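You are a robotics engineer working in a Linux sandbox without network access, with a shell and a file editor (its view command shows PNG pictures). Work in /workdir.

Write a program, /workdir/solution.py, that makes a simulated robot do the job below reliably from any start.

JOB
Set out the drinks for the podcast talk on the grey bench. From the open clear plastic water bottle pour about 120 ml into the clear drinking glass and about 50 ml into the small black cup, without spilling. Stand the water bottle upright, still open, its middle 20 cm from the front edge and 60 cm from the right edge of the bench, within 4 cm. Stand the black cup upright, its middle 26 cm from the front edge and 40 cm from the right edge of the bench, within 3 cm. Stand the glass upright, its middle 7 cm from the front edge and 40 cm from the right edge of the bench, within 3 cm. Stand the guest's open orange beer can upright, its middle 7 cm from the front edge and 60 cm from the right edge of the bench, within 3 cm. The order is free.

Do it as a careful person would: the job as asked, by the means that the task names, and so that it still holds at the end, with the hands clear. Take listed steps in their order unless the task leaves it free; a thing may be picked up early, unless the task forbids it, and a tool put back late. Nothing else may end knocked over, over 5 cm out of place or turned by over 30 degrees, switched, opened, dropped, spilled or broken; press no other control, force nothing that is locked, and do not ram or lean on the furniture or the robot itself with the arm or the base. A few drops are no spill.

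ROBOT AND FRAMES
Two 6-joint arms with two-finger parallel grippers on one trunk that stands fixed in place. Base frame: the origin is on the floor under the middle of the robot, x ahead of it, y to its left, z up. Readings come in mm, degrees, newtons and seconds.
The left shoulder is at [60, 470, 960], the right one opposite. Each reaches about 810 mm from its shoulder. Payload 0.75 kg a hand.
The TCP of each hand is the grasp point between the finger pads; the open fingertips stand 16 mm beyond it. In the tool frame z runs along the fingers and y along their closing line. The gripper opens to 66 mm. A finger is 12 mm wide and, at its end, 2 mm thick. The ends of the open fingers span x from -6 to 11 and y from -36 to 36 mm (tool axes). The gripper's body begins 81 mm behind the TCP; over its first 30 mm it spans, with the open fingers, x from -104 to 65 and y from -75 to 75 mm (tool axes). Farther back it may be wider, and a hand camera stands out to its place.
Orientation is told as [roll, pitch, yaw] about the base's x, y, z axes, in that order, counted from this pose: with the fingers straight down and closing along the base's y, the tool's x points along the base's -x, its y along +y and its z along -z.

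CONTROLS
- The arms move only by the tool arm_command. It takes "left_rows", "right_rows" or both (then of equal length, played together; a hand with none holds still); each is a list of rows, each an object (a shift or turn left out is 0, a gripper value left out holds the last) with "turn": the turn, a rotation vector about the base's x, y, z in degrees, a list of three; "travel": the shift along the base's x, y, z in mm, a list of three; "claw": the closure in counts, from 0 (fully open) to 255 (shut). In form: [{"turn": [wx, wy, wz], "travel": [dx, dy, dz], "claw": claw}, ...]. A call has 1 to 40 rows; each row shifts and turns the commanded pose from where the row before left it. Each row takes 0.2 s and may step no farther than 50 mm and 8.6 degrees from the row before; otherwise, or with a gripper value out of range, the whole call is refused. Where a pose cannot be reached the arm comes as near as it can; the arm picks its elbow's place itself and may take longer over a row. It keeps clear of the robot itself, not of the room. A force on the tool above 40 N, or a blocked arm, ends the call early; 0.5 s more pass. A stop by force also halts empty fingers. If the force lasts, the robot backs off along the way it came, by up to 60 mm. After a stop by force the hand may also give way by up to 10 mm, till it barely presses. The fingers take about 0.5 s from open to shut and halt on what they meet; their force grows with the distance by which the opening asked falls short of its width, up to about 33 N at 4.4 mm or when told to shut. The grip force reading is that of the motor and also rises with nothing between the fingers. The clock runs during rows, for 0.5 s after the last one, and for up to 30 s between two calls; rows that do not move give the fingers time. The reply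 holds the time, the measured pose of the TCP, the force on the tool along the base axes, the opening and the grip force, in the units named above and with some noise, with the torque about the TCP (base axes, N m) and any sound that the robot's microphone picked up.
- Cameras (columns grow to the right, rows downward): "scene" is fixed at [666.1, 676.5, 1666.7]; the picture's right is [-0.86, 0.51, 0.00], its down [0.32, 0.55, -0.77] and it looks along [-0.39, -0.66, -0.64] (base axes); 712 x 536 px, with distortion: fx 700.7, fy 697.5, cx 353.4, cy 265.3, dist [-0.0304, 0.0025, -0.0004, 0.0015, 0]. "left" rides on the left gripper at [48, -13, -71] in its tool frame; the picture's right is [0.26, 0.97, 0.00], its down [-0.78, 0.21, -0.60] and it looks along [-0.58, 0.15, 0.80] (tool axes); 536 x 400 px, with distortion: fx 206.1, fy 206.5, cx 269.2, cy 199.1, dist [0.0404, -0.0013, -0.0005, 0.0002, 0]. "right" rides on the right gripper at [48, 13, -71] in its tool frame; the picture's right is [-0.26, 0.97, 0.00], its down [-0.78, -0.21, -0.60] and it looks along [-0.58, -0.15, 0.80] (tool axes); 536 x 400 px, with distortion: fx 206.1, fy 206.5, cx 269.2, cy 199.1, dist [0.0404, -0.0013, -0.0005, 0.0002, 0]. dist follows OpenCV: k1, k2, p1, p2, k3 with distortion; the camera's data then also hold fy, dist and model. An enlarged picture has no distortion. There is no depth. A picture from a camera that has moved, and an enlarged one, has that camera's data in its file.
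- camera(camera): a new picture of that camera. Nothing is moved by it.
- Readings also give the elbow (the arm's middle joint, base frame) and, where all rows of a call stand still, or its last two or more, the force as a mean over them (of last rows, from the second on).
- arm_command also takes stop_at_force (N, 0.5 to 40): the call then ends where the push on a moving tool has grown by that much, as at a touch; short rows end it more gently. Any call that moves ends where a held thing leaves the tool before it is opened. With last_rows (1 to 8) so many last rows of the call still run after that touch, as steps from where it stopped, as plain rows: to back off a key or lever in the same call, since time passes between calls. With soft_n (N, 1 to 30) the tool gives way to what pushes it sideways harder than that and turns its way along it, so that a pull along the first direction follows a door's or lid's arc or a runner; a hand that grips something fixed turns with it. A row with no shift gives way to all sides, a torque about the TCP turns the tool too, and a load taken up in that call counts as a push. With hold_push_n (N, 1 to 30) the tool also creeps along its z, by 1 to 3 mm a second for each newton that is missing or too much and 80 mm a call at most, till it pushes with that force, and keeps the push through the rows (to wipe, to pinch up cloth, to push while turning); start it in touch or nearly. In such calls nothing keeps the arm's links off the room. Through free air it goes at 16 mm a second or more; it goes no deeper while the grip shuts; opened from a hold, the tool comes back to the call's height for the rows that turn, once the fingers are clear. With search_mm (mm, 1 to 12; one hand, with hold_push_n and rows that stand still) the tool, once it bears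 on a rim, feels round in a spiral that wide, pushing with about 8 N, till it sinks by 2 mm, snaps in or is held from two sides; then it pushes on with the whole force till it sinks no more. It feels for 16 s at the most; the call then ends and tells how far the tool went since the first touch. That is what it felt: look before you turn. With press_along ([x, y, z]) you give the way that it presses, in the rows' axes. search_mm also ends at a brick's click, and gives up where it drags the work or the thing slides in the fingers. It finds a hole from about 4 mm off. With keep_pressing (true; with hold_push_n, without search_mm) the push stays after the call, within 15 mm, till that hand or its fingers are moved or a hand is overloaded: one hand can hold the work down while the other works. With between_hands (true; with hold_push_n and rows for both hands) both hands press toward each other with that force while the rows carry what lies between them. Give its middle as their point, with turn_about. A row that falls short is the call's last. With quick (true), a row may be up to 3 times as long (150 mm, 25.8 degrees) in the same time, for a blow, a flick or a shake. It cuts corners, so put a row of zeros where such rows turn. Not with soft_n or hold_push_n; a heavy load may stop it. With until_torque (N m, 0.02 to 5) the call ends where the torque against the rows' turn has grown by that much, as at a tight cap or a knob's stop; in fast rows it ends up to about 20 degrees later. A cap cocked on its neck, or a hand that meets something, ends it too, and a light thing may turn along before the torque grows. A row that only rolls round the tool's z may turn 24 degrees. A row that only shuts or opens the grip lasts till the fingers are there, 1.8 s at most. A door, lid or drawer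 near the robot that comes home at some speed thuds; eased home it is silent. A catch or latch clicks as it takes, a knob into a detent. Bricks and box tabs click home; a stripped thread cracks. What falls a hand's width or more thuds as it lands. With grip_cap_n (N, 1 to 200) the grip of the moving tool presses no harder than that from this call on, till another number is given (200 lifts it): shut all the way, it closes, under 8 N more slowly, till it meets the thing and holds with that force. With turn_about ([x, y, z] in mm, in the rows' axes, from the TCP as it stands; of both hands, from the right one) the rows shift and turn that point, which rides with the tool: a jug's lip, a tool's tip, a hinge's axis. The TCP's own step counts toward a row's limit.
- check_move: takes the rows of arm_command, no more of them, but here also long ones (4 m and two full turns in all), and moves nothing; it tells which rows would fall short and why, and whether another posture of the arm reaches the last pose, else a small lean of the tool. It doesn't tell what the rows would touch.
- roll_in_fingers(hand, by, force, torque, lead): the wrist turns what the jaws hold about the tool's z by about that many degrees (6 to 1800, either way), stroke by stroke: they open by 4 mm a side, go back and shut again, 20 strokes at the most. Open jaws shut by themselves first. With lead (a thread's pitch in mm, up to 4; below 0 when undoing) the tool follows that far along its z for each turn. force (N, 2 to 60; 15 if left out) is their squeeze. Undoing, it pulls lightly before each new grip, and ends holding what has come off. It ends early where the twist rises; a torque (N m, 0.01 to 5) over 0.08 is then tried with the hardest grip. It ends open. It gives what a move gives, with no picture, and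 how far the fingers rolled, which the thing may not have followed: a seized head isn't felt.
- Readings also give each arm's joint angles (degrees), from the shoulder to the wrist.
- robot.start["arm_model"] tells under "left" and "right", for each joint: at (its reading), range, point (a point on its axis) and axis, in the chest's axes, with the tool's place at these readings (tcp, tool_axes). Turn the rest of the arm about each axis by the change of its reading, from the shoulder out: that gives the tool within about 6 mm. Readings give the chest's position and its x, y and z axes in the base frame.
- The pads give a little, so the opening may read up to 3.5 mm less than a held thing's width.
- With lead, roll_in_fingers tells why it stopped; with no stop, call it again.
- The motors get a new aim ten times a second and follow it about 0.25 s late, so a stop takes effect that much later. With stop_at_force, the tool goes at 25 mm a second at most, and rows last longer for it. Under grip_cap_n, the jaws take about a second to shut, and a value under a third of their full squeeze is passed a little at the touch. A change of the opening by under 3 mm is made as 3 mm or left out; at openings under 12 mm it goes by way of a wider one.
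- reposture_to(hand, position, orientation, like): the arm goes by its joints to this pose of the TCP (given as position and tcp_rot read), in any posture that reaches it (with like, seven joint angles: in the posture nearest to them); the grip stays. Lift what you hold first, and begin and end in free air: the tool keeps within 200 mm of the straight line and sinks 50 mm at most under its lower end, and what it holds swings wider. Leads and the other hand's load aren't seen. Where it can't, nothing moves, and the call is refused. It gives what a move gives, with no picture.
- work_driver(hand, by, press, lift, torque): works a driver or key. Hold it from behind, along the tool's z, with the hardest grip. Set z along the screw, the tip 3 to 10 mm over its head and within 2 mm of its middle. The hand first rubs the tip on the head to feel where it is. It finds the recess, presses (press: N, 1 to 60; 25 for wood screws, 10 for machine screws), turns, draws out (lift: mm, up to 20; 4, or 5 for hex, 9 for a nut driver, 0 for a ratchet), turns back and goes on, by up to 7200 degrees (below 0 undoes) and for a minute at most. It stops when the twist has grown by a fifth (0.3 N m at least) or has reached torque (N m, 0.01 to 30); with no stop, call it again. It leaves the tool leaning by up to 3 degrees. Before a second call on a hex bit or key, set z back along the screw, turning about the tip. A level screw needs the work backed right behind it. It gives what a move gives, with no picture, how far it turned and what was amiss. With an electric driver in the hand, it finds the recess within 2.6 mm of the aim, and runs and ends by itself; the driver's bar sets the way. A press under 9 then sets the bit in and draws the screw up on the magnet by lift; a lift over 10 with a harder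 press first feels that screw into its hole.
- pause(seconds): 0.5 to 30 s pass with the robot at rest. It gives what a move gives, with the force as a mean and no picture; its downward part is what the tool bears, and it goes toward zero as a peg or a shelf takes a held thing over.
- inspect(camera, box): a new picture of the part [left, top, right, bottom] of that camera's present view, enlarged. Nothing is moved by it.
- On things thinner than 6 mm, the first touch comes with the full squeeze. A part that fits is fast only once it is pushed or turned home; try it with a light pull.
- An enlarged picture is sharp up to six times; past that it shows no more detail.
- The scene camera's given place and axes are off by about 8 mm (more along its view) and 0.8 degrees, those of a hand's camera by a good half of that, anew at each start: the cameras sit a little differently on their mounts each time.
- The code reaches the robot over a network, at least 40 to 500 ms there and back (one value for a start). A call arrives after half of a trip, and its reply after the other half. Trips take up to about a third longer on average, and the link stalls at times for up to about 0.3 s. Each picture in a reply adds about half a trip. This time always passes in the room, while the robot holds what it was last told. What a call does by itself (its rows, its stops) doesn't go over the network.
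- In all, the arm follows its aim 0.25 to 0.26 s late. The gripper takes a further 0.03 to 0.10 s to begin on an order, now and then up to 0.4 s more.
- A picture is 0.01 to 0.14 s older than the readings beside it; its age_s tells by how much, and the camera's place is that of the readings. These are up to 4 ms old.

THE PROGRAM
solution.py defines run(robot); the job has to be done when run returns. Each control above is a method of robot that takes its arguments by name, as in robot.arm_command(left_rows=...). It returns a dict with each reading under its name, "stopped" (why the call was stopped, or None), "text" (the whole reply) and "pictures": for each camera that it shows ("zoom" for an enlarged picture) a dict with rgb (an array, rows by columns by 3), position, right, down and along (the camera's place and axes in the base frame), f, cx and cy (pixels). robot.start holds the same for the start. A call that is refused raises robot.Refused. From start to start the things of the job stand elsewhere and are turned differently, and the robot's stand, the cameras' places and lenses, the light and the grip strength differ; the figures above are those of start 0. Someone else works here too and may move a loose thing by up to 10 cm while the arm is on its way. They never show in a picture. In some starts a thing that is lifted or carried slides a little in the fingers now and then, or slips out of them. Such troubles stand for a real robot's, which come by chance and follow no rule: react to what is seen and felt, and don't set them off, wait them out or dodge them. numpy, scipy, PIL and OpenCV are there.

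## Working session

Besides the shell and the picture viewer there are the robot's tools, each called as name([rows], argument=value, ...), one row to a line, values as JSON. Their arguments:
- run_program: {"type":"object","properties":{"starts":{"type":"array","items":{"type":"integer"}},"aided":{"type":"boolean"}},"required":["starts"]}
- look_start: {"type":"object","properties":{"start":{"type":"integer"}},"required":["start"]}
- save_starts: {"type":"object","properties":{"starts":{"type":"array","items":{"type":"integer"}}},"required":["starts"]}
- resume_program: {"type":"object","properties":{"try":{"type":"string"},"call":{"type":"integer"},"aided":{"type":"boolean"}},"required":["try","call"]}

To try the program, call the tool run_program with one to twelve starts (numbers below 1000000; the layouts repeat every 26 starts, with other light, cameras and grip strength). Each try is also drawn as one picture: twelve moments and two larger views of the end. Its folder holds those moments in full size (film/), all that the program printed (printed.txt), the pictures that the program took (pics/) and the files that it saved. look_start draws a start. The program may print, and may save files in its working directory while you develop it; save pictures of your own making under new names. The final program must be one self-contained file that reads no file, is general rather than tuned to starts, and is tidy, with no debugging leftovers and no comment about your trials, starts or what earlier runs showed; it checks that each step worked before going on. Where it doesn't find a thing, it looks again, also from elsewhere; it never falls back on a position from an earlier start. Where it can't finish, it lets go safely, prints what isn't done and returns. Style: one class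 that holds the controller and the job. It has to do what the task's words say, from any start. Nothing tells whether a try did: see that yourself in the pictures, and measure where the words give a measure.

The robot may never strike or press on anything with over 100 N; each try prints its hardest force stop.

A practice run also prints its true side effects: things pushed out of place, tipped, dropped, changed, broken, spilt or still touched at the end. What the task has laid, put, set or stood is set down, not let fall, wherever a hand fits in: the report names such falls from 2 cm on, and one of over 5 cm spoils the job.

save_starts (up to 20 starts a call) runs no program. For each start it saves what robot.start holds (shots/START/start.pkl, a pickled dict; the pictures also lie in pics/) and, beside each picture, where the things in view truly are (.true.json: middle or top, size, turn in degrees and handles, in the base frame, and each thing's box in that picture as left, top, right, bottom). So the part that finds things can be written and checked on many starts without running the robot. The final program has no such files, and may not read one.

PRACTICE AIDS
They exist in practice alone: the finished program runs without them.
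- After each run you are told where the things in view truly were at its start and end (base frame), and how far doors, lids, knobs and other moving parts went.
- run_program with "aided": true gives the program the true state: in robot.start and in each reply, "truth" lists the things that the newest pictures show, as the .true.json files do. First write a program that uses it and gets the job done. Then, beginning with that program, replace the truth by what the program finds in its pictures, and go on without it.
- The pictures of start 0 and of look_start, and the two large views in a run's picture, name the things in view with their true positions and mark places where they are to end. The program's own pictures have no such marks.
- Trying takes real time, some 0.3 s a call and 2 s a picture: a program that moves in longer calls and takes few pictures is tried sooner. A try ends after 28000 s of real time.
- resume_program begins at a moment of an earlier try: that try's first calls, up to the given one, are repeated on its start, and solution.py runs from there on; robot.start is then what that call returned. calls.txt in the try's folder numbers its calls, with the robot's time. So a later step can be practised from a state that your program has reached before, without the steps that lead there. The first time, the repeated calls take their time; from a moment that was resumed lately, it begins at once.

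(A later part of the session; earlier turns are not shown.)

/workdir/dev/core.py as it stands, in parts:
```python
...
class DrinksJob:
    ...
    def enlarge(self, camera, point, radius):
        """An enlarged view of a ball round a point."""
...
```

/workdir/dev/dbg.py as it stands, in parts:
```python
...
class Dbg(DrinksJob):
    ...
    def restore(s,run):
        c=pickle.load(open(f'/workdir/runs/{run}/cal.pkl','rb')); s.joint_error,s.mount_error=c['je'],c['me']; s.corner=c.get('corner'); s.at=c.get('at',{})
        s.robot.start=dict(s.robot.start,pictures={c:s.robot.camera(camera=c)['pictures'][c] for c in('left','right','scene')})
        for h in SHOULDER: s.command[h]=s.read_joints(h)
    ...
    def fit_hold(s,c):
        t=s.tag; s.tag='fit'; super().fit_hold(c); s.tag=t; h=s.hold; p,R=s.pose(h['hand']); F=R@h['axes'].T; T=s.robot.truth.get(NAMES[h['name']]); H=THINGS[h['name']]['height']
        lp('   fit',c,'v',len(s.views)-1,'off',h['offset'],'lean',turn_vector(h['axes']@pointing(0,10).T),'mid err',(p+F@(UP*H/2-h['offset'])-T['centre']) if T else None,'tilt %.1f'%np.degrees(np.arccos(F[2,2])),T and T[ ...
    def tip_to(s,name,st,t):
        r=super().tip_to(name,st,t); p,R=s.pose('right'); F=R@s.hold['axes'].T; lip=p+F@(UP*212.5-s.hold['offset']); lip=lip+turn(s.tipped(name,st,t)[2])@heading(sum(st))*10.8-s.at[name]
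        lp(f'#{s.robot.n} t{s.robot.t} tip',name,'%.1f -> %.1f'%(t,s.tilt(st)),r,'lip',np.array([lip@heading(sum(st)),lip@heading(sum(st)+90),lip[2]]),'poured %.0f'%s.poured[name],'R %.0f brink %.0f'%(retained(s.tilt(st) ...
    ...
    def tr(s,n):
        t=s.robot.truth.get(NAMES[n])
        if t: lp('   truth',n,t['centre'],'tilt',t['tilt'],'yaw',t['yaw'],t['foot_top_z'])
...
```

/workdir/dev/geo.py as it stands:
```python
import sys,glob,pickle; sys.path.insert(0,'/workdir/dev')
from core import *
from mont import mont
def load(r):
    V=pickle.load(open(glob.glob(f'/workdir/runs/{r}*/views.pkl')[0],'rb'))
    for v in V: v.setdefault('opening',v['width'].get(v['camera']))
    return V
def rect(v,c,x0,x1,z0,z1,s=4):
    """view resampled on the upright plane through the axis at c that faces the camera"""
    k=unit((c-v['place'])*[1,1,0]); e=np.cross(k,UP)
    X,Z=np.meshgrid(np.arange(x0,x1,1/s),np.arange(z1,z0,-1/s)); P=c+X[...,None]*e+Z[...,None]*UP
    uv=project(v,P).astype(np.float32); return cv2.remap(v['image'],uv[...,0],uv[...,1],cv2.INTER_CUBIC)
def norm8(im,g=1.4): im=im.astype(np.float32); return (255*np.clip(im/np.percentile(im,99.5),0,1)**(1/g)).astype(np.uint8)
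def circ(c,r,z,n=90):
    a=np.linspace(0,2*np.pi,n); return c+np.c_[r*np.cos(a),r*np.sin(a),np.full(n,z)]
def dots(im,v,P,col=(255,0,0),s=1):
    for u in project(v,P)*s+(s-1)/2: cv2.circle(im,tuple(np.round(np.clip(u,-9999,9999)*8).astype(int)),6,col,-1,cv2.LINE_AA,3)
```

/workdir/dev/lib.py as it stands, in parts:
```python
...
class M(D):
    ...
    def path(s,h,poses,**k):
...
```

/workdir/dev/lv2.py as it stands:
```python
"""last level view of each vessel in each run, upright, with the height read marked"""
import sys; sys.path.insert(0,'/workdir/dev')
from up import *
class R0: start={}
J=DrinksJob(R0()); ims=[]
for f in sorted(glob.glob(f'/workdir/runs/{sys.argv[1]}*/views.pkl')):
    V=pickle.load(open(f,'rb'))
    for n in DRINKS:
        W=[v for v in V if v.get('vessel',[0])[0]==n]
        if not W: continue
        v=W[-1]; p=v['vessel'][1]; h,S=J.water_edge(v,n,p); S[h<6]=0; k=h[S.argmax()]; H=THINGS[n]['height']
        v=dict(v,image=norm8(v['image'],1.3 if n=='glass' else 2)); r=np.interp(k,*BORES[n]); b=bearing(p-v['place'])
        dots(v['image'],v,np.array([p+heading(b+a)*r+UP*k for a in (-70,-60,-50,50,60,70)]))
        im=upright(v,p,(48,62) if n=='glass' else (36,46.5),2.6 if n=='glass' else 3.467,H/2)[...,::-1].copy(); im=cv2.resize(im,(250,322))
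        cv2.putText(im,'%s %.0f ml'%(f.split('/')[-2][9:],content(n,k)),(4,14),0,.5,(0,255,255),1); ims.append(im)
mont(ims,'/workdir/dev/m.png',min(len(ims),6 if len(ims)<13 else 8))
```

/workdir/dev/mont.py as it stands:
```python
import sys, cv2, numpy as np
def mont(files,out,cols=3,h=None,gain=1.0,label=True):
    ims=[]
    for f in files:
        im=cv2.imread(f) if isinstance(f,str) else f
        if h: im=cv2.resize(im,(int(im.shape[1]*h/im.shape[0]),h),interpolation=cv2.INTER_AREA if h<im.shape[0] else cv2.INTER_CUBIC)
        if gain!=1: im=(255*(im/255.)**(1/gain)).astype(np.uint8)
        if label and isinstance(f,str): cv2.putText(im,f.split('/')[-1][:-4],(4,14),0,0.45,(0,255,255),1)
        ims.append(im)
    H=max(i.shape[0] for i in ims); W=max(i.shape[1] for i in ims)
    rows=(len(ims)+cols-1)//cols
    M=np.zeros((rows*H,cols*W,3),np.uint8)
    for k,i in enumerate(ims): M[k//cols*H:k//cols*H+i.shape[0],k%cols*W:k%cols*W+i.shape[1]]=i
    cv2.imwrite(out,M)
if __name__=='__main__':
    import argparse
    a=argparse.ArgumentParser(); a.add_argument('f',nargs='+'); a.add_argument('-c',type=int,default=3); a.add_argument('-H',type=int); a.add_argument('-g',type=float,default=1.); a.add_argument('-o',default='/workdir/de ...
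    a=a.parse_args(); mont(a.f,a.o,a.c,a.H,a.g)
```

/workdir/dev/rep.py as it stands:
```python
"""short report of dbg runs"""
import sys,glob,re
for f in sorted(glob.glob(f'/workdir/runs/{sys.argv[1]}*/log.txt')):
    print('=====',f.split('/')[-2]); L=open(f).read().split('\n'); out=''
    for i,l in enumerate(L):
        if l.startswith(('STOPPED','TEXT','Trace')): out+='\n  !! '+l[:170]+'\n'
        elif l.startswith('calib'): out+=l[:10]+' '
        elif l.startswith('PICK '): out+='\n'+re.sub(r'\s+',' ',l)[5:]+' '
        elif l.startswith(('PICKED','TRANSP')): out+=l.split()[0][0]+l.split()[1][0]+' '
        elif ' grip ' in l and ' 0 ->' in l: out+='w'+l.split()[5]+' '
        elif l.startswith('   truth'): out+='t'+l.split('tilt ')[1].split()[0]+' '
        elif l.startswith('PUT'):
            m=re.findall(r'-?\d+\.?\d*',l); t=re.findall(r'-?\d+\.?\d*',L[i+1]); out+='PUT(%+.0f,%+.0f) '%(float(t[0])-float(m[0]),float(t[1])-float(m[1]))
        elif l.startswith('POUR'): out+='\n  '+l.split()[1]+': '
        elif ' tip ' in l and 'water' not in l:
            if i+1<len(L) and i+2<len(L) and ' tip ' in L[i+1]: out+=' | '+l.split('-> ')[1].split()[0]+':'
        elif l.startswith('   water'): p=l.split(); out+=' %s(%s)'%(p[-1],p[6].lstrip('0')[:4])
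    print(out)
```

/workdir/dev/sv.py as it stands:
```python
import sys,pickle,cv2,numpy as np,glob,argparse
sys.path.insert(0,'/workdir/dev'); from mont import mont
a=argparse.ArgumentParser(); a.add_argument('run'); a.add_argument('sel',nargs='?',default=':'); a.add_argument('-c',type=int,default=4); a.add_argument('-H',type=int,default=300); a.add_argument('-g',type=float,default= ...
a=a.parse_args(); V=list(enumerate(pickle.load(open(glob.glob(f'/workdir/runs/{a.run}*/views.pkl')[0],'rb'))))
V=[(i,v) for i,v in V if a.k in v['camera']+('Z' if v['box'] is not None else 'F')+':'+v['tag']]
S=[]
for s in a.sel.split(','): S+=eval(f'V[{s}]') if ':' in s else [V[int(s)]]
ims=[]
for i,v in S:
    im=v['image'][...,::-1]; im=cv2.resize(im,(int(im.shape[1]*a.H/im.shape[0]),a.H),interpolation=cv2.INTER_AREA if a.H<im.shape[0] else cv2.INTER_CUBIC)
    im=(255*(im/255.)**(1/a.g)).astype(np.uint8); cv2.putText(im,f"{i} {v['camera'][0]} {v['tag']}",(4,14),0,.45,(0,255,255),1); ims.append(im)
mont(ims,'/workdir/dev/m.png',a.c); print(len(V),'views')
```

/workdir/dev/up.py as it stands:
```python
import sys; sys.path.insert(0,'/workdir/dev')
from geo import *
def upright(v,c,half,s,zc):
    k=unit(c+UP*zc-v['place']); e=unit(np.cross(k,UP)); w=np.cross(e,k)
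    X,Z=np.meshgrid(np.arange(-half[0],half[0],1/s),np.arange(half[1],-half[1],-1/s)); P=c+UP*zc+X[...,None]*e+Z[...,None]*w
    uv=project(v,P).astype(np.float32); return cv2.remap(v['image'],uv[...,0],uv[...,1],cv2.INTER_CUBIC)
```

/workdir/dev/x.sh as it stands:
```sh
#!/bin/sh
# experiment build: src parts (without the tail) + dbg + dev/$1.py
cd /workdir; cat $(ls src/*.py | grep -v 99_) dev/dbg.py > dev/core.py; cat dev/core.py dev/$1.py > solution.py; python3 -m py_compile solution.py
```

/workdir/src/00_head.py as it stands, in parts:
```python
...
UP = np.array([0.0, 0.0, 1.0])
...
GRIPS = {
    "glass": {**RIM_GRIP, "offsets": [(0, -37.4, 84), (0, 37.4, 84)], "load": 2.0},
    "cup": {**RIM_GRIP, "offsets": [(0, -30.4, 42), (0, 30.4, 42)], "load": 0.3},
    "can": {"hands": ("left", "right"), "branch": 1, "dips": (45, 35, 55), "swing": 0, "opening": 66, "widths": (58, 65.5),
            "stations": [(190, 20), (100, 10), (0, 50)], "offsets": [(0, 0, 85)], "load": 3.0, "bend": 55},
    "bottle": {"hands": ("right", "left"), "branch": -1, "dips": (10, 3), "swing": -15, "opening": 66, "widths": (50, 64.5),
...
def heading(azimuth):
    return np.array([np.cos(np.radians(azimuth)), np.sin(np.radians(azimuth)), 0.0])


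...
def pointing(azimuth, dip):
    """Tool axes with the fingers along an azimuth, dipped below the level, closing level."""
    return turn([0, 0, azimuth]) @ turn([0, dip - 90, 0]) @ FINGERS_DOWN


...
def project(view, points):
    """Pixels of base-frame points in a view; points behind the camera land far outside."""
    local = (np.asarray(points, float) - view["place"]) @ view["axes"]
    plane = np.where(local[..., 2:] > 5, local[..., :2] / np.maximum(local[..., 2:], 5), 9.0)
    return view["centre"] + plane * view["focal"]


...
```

```bash
cd /workdir && for r in 033_start50 034_start26; do awk '{t=$2; if (t-p>6) print $1, p, t, $4; p=t}' runs/$r/calls.txt | head -30 | tr '\n' ';'; echo; done; grep -E "tip |water v|fit |POUR" runs/034_start29/log.txt | cut -c1-170 | tail -62
```

```text
38 38.8 64.6 reposture_to;155 222.1 229.6 arm_command;160 233.9 240.9 arm_command;235 336.0 344.6 arm_command;242 353.8 360.8 arm_command;271 397.8 406.6 arm_command;273 408.8 415.1 arm_command;
38 42.3 73.6 reposture_to;135 212.1 219.9 arm_command;137 222.2 231.0 reposture_to;138 231.0 239.5 arm_command;139 239.5 248.7 inspect;140 248.7 285.7 arm_command;182 358.2 366.2 pause;183 366.2 398.1 arm_command;215 450.3 459.3 arm_command;222 471.2 478.6 arm_command;249 522.6 552.8 camera;267 580.3 589.5 arm_command;
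#127 t205.2 tip glass 75.0 -> 75.4 True lip [ -4.4   1.4 120.1] poured 0 R 411 brink 462 w 57.1
#129 t210.4 tip glass 71.9 -> 71.9 True lip [ -3.9   0.3 121.5] poured 0 R 437 brink 462 w 57.1
   water v 49 h 17.00 step 0.007 second 0.004 ml 15
   fit ['right', 'left'] v 51 off [-1.6  0.  95.9] lean [-0.4 -0.1 -0. ] mid err [-5.5  9.7  3.4] tilt 72.1 73
#134 t295.1 tip glass 79.1 -> 78.9 True lip [ -2.7   0.3 117.8] poured 0 R 365 brink 409 w 57.1
#136 t300.4 tip glass 75.7 -> 75.6 True lip [ -4.4   0.1 120. ] poured 0 R 409 brink 409 w 57.1
   water v 52 h 72.50 step 0.005 second 0.004 ml 214
   fit ['right', 'left'] v 54 off [-1.  -0.  94.1] lean [-0.1 -0.3 -0. ] mid err [-6.1 10.3  3.1] tilt 75.7 76
#141 t307.6 tip glass 81.7 -> 82.0 True lip [ -4.3   0.4 115.1] poured 0 R 305 brink 358 w 57.1
#143 t312.1 tip glass 78.6 -> 78.8 True lip [ -4.1  -0.9 116.7] poured 0 R 366 brink 358 w 57.1
   water v 55 h 23.50 step 0.043 second 0.018 ml 37
   water v 56 h 23.75 step 0.041 second 0.009 ml 37
   fit ['right', 'left'] v 58 off [-1.  -0.  94.1] lean [-0.8 -0.  -0. ] mid err [-5.8 10.5  2.4] tilt 78.0 79
#150 t323.1 tip glass 82.6 -> 83.0 True lip [ -3.    0.  114.1] poured 37 R 283 brink 339 w 57.1
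#152 t327.6 tip glass 79.5 -> 79.4 True lip [ -2.8  -0.2 116.1] poured 37 R 357 brink 339 w 57.1
   water v 59 h 33.00 step 0.045 second 0.014 ml 69
   water v 60 h 33.00 step 0.050 second 0.019 ml 69
   fit ['right', 'left'] v 62 off [-1.4 -0.  94.1] lean [-1.1  0.1 -0. ] mid err [-6.4 11.4  1.6] tilt 79.1 80
#159 t338.9 tip glass 83.9 -> 83.8 True lip [ -5.1  -1.  113. ] poured 69 R 265 brink 311 w 57.1
#161 t343.4 tip glass 80.4 -> 80.6 True lip [ -4.2   0.4 116.6] poured 69 R 334 brink 311 w 57.1
   water v 63 h 40.50 step 0.059 second 0.021 ml 96
   water v 64 h 41.00 step 0.060 second 0.016 ml 97
   fit ['right', 'left'] v 66 off [-1.8 -0.  94.3] lean [-0.8 -0.  -0. ] mid err [-5.5 10.9  2.3] tilt 80.7 81
#168 t404.2 tip glass 84.6 -> 84.5 True lip [ -4.4  -0.4 112.8] poured 96 R 250 brink 276 w 57.1
#170 t408.6 tip glass 81.0 -> 80.7 True lip [ -4.2  -0.  114.8] poured 96 R 331 brink 276 w 57.1
   water v 67 h 45.00 step 0.058 second 0.017 ml 112
   water v 68 h 45.50 step 0.059 second 0.017 ml 113
   fit ['right', 'left'] v 70 off [-1.4 -0.  94.5] lean [-0.8 -0.  -0. ] mid err [-5.7 10.5  1.9] tilt 80.6 81
#177 t418.4 tip glass 84.4 -> 84.5 True lip [ -3.9  -0.1 113.2] poured 112 R 248 brink 261 w 57.1
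#179 t424.2 tip glass 81.0 -> 81.0 True lip [ -3.7  -0.7 115.2] poured 112 R 326 brink 261 w 57.1
   water v 71 h 45.50 step 0.069 second 0.018 ml 113
   water v 72 h 45.75 step 0.064 second 0.021 ml 114
   fit ['right', 'left'] v 74 off [-1.2 -0.  94.1] lean [-1.1  0.3 -0. ] mid err [-5.8 10.6  1.6] tilt 80.6 82
#186 t434.1 tip glass 84.6 -> 84.3 True lip [ -4.5   0.6 111.8] poured 114 R 253 brink 256 w 57.1
#188 t438.6 tip glass 80.8 -> 80.8 True lip [ -4.3  -0.2 115.4] poured 114 R 329 brink 256 w 57.1
   water v 75 h 46.75 step 0.064 second 0.019 ml 118
   water v 76 h 47.00 step 0.057 second 0.016 ml 119
#193 t454.0 tip glass 0.0 -> -0.3 True lip [-116.3    0.3  244.9] poured 119 R 0 brink 257 w 56.6
POUR cup stance [38.7 75. ] swing 20 vantage [ -51.6   29.4   43.7  -13.9   53.8 -108.4]
#198 t465.3 tip cup 0.0 -> -0.0 True lip [-114.6    0.   244.3] poured 0 R 0 brink 257 w 56.6
#200 t473.2 tip cup 60.0 -> 59.5 True lip [ -3.9  -2.8 150.2] poured 0 R 475 brink 257 w 56.6
   water v 78 h 3.50 step 1.172 second 0.015 ml 1
   fit ['right', 'left'] v 80 off [  3.2  -0.  103.3] lean [-0.9  3.9  0. ] mid err [-1.8  2.5  2.1] tilt 58.8 60
#204 t480.3 tip cup 84.3 -> 84.7 True lip [-4.3 -0.5 72.5] poured 0 R 244 brink 287 w 56.6
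#206 t484.8 tip cup 81.4 -> 82.0 True lip [-3.4 -1.9 81.1] poured 0 R 305 brink 287 w 56.6
   water v 81 h 3.50 step 1.274 second 0.003 ml 1
   fit ['right', 'left'] v 83 off [  3.   -0.  101.9] lean [-2.4  4.5 -0. ] mid err [-2.4  3.4 -0.4] tilt 80.2 83
#211 t492.0 tip cup 84.9 -> 85.2 True lip [-3.6 -0.7 75.2] poured 0 R 233 brink 274 w 56.6
#213 t496.6 tip cup 81.8 -> 82.0 True lip [-4.8 -0.  79. ] poured 0 R 304 brink 274 w 56.6
   water v 84 h 19.25 step 0.897 second 0.210 ml 38
   water v 85 h 19.25 step 0.892 second 0.211 ml 38
   fit ['right', 'left'] v 87 off [  2.6  -0.  102.1] lean [-2.4  4.8 -0. ] mid err [-1.2  4.2 -0.5] tilt 82.0 85
#220 t506.9 tip cup 84.7 -> 84.8 True lip [-3.1  0.3 74.8] poured 38 R 243 brink 259 w 56.6
#222 t511.4 tip cup 81.3 -> 81.4 True lip [-3.1 -0.8 79.7] poured 38 R 318 brink 259 w 56.6
   water v 88 h 19.25 step 0.954 second 0.210 ml 38
   water v 89 h 19.25 step 0.984 second 0.190 ml 38
   fit ['right', 'left'] v 91 off [  2.6  -0.  102.1] lean [-2.3  4.7 -0. ] mid err [-1.2  3.5 -0.5] tilt 81.6 84
#229 t521.5 tip cup 85.6 -> 85.9 True lip [-4.4 -1.4 76.1] poured 38 R 217 brink 239 w 56.6
#231 t526.0 tip cup 82.4 -> 82.1 True lip [-4.2  0.6 73.6] poured 38 R 302 brink 239 w 56.6
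   water v 92 h 24.00 step 0.942 second 0.180 ml 50
   water v 93 h 24.25 step 0.925 second 0.176 ml 51
#236 t571.3 tip cup 0.0 -> 0.9 True lip [-112.2   -1.1  243.8] poured 50 R 484 brink 225 w 55.7
```

```bash
cd /workdir
python3 dev/sv.py 034_start29 43,44,45,47,48,50,51,55,78,79,80,81,82,83,84,93 -c 4 -H 300 -g 1.4;  grep -E "fit " runs/034_start29/log.txt | head -3 | cut -c1-170
```

```text
113 views
   fit ['right', 'left'] v 45 off [ -0.8   0.  101.5] lean [-0.3  0.4 -0. ] mid err [-1.6  3.7  3.7] tilt 59.2 60
   fit ['right', 'left'] v 48 off [-1.   0.  99.9] lean [-0.7  0.3 -0. ] mid err [-2.7  5.2  2.8] tilt 62.0 63
   fit ['right', 'left'] v 51 off [-1.6  0.  95.9] lean [-0.4 -0.1 -0. ] mid err [-5.5  9.7  3.4] tilt 72.1 73
```

View /workdir/dev/m.png

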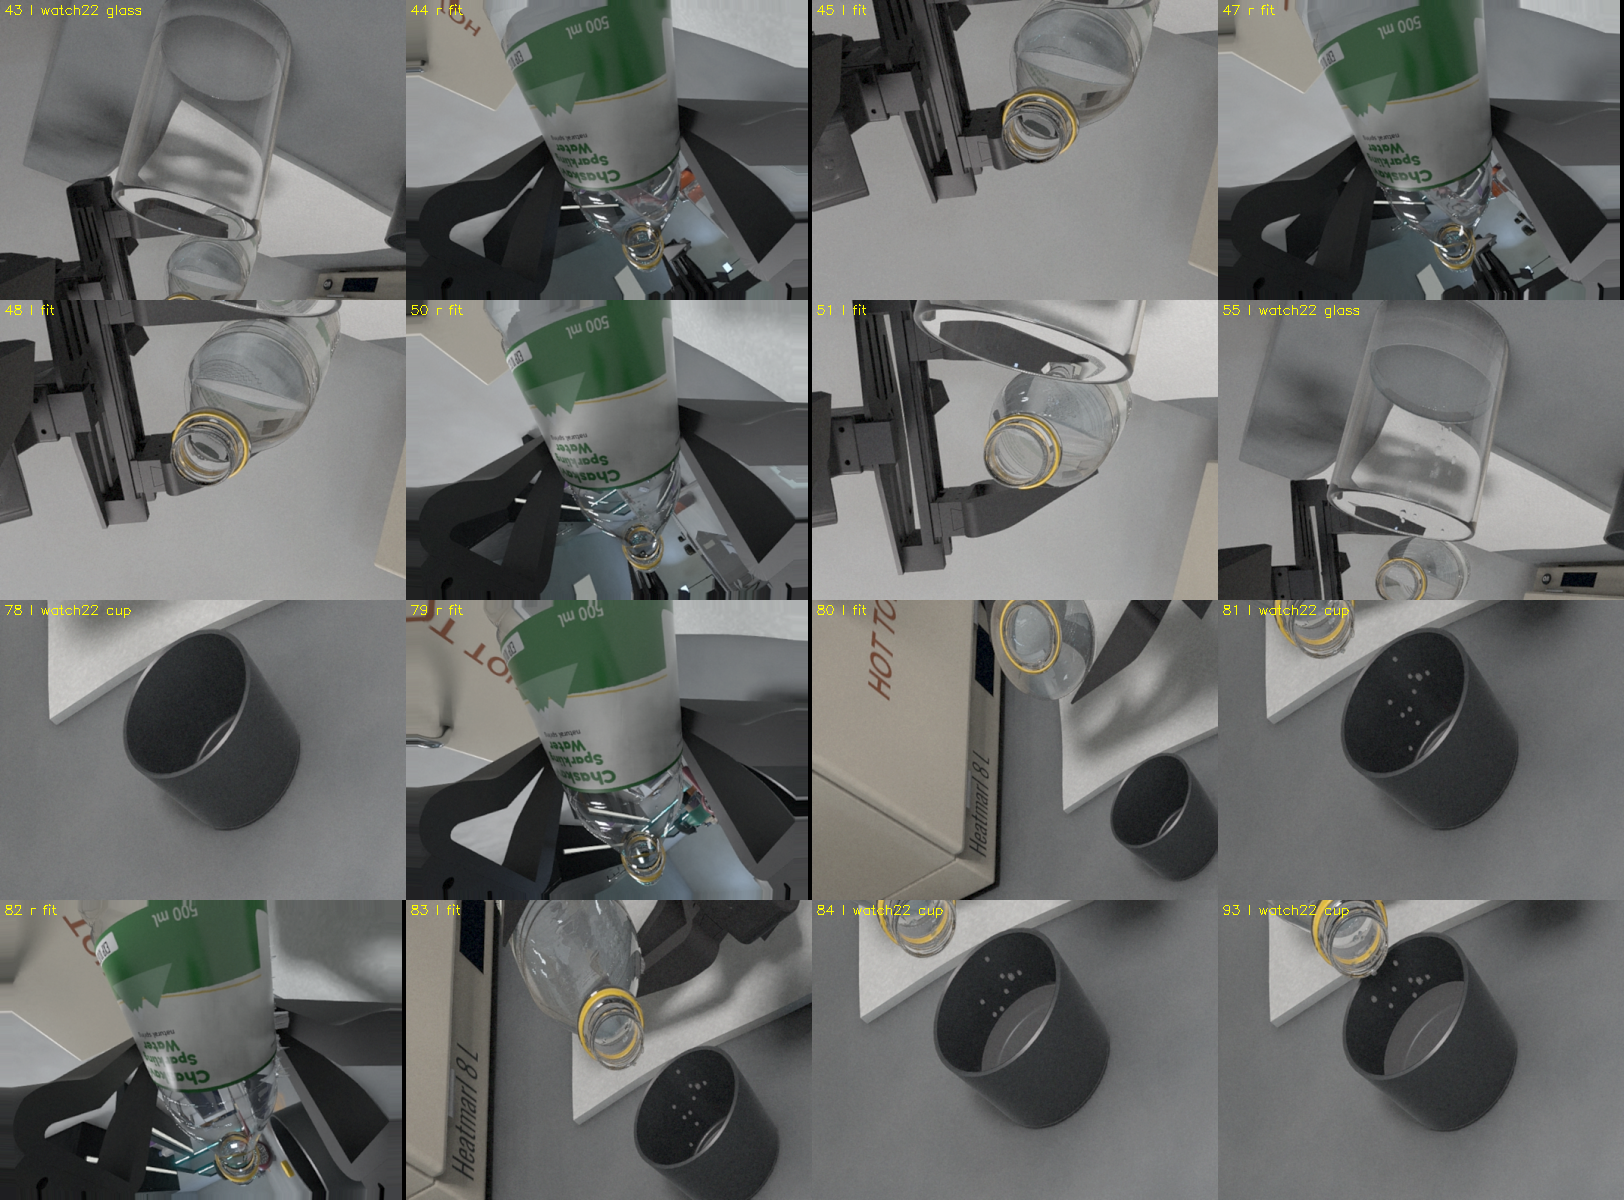

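```bash
cd /workdir && python3 - <<'E'
import sys; sys.path.insert(0,'/workdir/dev')
from geo import *
V=load('034_start29'); ims=[]
for i,v in enumerate(V):
    if (v['camera']=='scene' and i>30) or i in (35,38,95,98) or (v['camera']=='left' and i in (77,78,80,81,83,87,91,93)):
        X,Y=np.meshgrid(np.arange(300,700,1.),np.arange(-220,-560,-1.)); P=np.dstack([X,Y,X*0+918]); uv=project(v,P).astype(np.float32)
        im=norm8(cv2.remap(v['image'],uv[...,0],uv[...,1],cv2.INTER_CUBIC),1.0)[...,::-1].copy(); cv2.putText(im,f"{i} {v['camera']} {v['tag']}",(4,14),0,.5,(0,255,255),1); ims.append(im)
mont(ims,'/workdir/dev/m.png',5)
E
ls runs/034_start29/film
```

```text
00_0s.png
01_25s.png
02_43s.png
03_92s.png
04_119s.png
05_154s.png
06_186s.png
07_263s.png
08_349s.png
09_444s.png
10_558s.png
11_679s.png/workdir/dev/geo.py:13: RuntimeWarning: invalid value encountered in divide
  def norm8(im,g=1.4): im=im.astype(np.float32); return (255*np.clip(im/np.percentile(im,99.5),0,1)**(1/g)).astype(np.uint8)
/workdir/dev/geo.py:13: RuntimeWarning: invalid value encountered in cast
  def norm8(im,g=1.4): im=im.astype(np.float32); return (255*np.clip(im/np.percentile(im,99.5),0,1)**(1/g)).astype(np.uint8)
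```

View /workdir/dev/m.png

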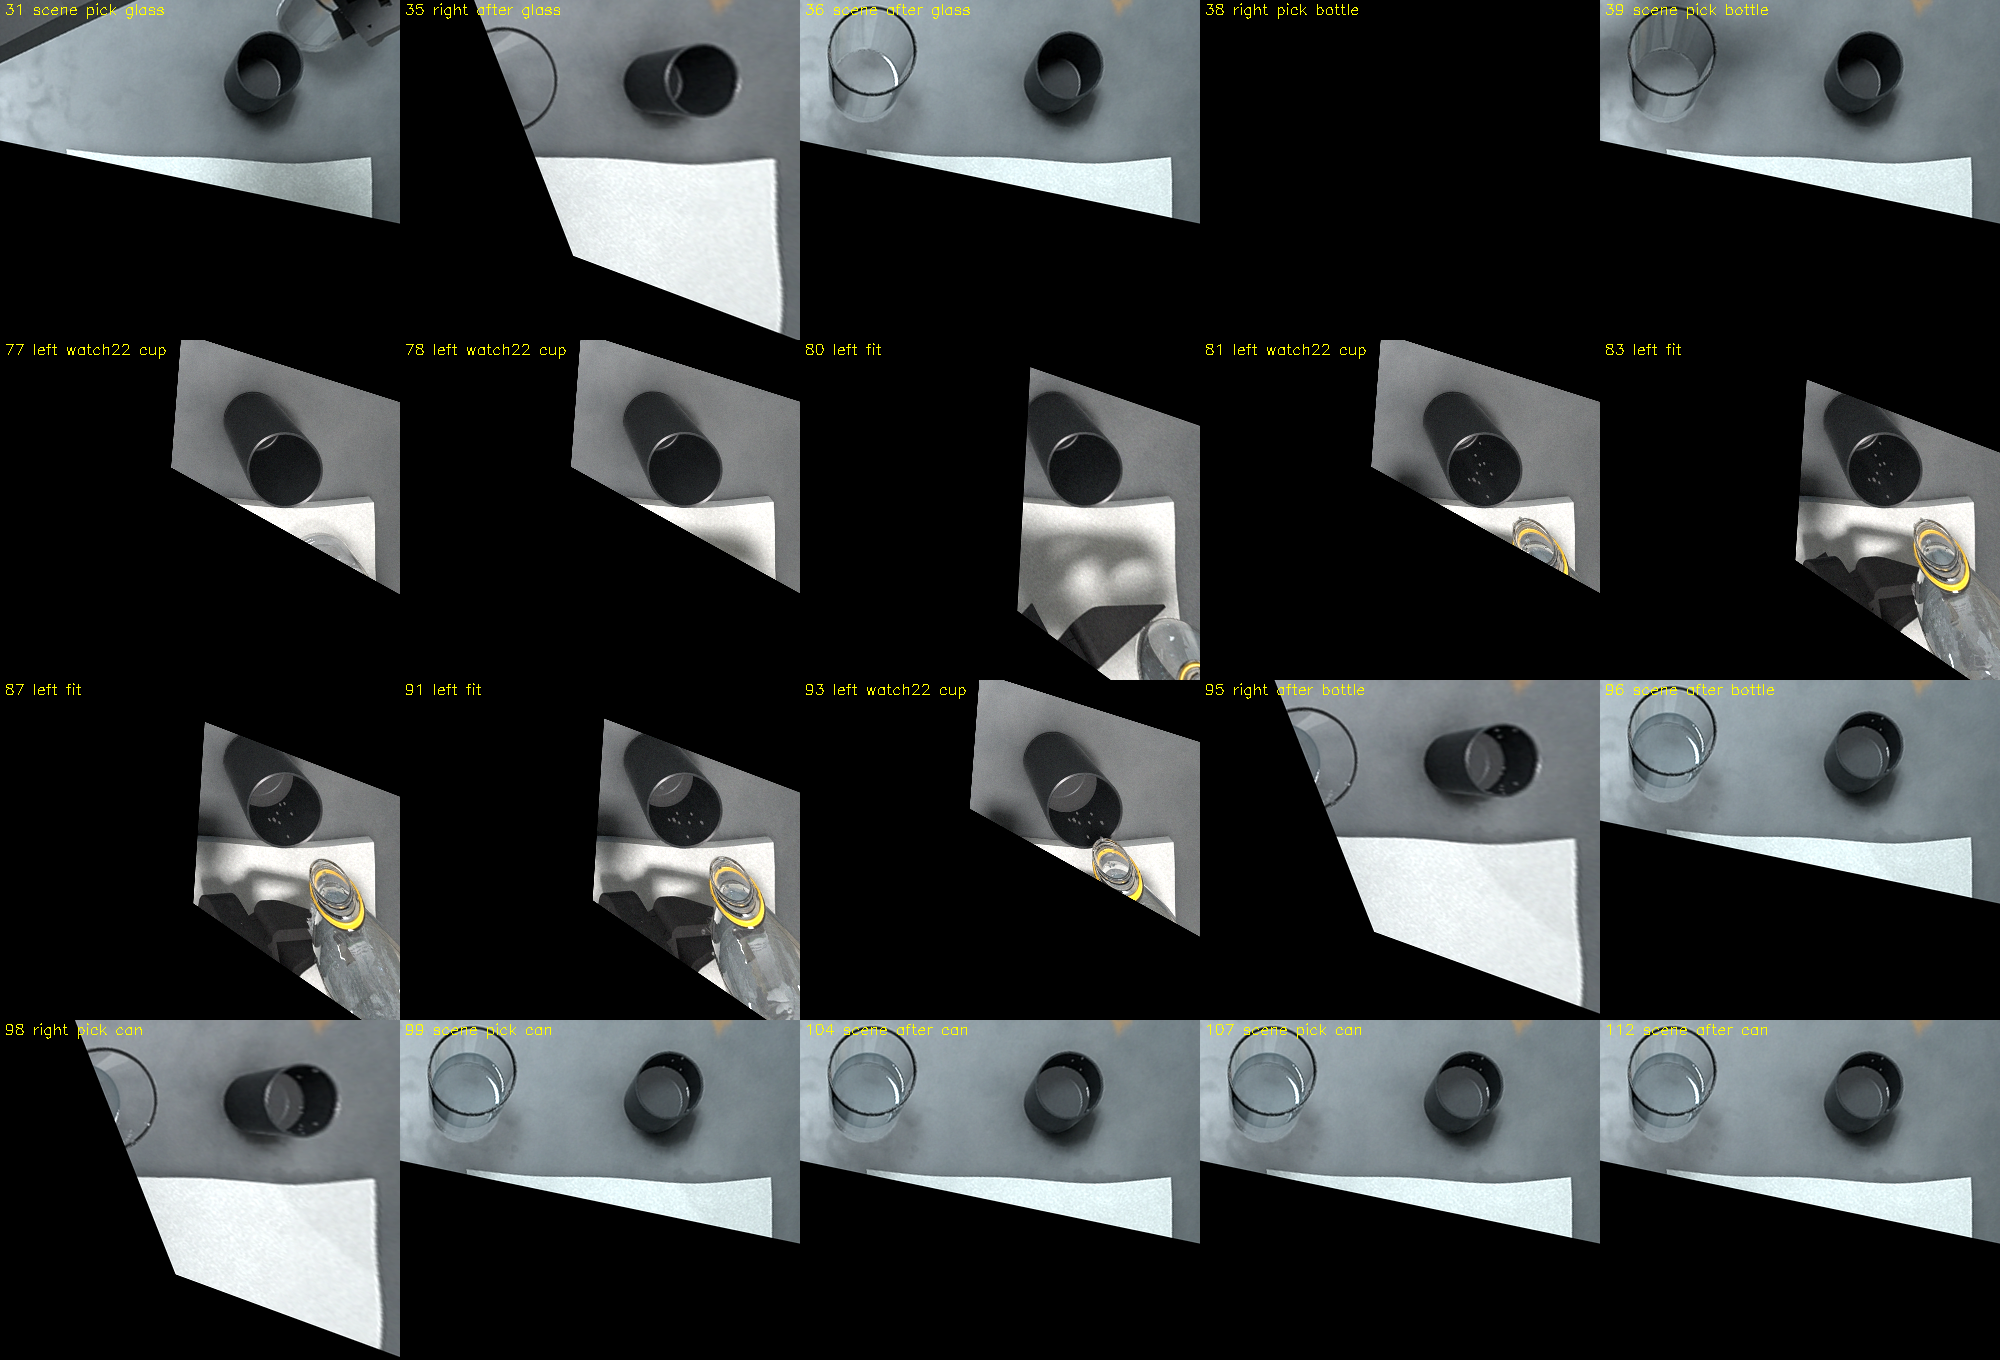

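```bash
cd /workdir && cat > dev/e21.py <<'E'
def body(d):
    d.restore('034_start29'); del d.at['bottle']; d.at['can']=np.array([433,26,915.])
    d.hold={**GRIPS['bottle'],'name':'bottle','hand':'right','offset':np.array([3,0,103.]),'axes':pointing(0,10)}; d.load['right']=3.5
    st=(38.7,75); n='cup'; d.tip_to(n,st,60); d.fit_hold(['right','left']); d.tip_to(n,st,78); d.fit_hold(['right','left'])
    for t in (85,86,87,89):
        d.tip_to(n,st,t); d.tag=f'flow {t}'
        for k in range(4):
            d.enlarge('scene',d.at[n]+UP*55-heading(sum(st))*20,48); d.robot.pause(seconds=.5)
        d.tr('bottle'); d.tip_to(n,st,t-3.5); d.tag='back'; d.enlarge('scene',d.at[n]+UP*55-heading(sum(st))*20,48); d.robot.pause(seconds=2)
E
sh dev/x.sh e21; sed -n 194,200p runs/034_start29/calls.txt
```

```text
194 456.3 s reposture_to
195 460.2 s arm_command
196 461.3 s arm_command
197 464.0 s reposture_to
198 465.3 s arm_command
199 465.7 s inspect
200 473.2 s arm_command
```

resume_program(try="034_start29", call=199, aided=true)

```text
start 29: the program ran to its end; ended at 534 s after 57 calls; force stops 0; side effects: water bottle tipped; water bottle is still touched; picture: runs/035_start29/film.png
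truly, at the start (base frame, mm): water bottle middle [591.0, -81.0, 1021.0], turned -48.0 degrees; glass middle [612.0, -233.0, 961.0], turned 45.0 degrees; mixing cup middle [479.0, -292.0, 940.0], turned 171.0 degrees; open beer can middle [433.0, 26.0, 972.0], turned 73.0 degrees; green spray bottle trigger middle [678.0, 424.0, 1105.0], turned to -0.0 degrees (shut 0.0, open 20.0); green spray bottle middle [648.0, 413.0, 1032.0], turned -160.0 degrees; foam windscreen middle [650.0, 695.0, 1126.0], turned -90.0 degrees; desk microphone middle [650.0, 695.0, 1022.0], turned -90.0 degrees; cutting comb middle [665.0, 550.0, 917.0], turned 0.0 degrees
truly, at the end (base frame, mm): water bottle middle [602.0, -395.0, 996.0], turned 25.0 degrees; glass middle [364.0, -303.0, 961.0], turned 53.0 degrees; mixing cup middle [553.0, -301.0, 940.0], turned 166.0 degrees; open beer can middle [433.0, 26.0, 972.0], turned 73.0 degrees; face towel middle [521.0, -526.0, 918.0], its own corners [[366.0, -367.0, 918.0], [363.0, -670.0, 921.0], [667.0, -678.0, 918.0], [669.0, -376.0, 918.0]], 100% lying open; towel warmer door middle [741.0, -495.0, 1062.0], turned to -0.0 degrees (shut 0.0, open 88.0); UV steriliser power key middle [748.0, -205.0, 943.0], slid to -0.0 (shut 0.0, open 2.0); lid middle [550.0, 30.0, 921.0], turned -90.0 degrees; towel warmer middle [860.0, -495.0, 1035.0], turned -90.0 degrees; UV steriliser door middle [741.0, -85.0, 1046.0], turned to -0.0 degrees (shut 0.0, open 88.0); hair dryer switch middle [662.0, 177.0, 968.0], slid to 0.0 (shut 0.0, open 12.0); hair dryer middle [667.0, 218.0, 942.0], turned -90.0 degrees; UV steriliser middle [860.0, -85.0, 1015.0], turned -90.0 degrees
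truly, parts that move: green spray bottle trigger turns from 0 (shut) to 20 (open) degrees: -0 at the start, -0 to -0 on the way, -0 at the end; towel warmer door turns from 0 (shut) to 88 (open) degrees: -0 at the start, -0 to -0 on the way, -0 at the end; stock cabinet top drawer slides from 0 (shut) to 430 (open) mm: 0 at the start, 0 to 0 on the way, 0 at the end; UV steriliser door turns from 0 (shut) to 88 (open) degrees: -0 at the start, -0 to -0 on the way, -0 at the end; UV steriliser power key slides from 0 (shut) to 2 (open) mm: -0 at the start, -0 to -0 on the way, -0 at the end; hair dryer switch slides from 0 (shut) to 12 (open) mm: 0 at the start, 0 to 0 on the way, 0 at the end; stock cabinet second drawer slides from 0 (shut) to 430 (open) mm: 0 at the start, 0 to 0 on the way, 0 at the end; towel warmer power key slides from 0 (shut) to 2 (open) mm: -0 at the start, -0 to -0 on the way, -0 at the end
```

```bash
cd /workdir && cut -c1-170 runs/035*/log.txt; python3 dev/sv.py 035 : -k scene -c 5 -H 290 -g 1.4
```

```text
#4 t473.8 tip cup 60.0 -> 59.9 True lip [ -5.    3.2 171.4] poured 0 R 474 brink 477 w 56.6
   fit ['right', 'left'] v 1 off [  9.2  -0.  100.8] lean [-0.9  0.3 -0. ] mid err [-7.6  0.8  5. ] tilt 59.0 59
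#7 t478.6 tip cup 78.0 -> 77.5 True lip [ -0.1   4.1 105.2] poured 0 R 387 brink 477 w 56.6
   fit ['right', 'left'] v 3 off [  9.8  -0.  104. ] lean [-1.5  0.4 -0. ] mid err [-6.3 -1.   2.3] tilt 76.9 77
#10 t482.2 tip cup 85.0 -> 85.2 True lip [ 2.3  6.8 86.5] poured 0 R 234 brink 477 w 56.6
   truth bottle [600.0, -398.0, 1003.0] tilt 86 yaw 24.0 [950.0, 1056.0]
#19 t490.6 tip cup 81.5 -> 82.1 True lip [-7.   0.8 99.6] poured 0 R 303 brink 477 w 56.6
#22 t495.7 tip cup 86.0 -> 85.7 True lip [ 3.   6.2 80.3] poured 0 R 221 brink 477 w 56.6
   truth bottle [601.0, -397.0, 998.0] tilt 86 yaw 24.0 [946.0, 1050.0]
#31 t503.8 tip cup 82.5 -> 82.3 True lip [ 1.   6.9 77.5] poured 0 R 299 brink 477 w 56.6
#34 t509.2 tip cup 87.0 -> 87.3 True lip [ 4.1  4.2 83.7] poured 0 R 186 brink 477 w 56.6
   truth bottle [602.0, -394.0, 1004.0] tilt 88 yaw 27.0 [955.0, 1053.0]
#43 t517.3 tip cup 83.5 -> 83.6 True lip [ 3.9  5.2 77.4] poured 0 R 270 brink 477 w 56.6
#46 t522.6 tip cup 89.0 -> 89.2 True lip [ 3.9  5.9 82.4] poured 0 R 145 brink 477 w 56.6
   truth bottle [601.0, -394.0, 1007.0] tilt 90 yaw 29.0 [962.0, 1052.0]
#55 t530.6 tip cup 85.5 -> 85.7 True lip [ 4.5  4.9 81. ] poured 0 R 223 brink 477 w 56.6
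20 views
```

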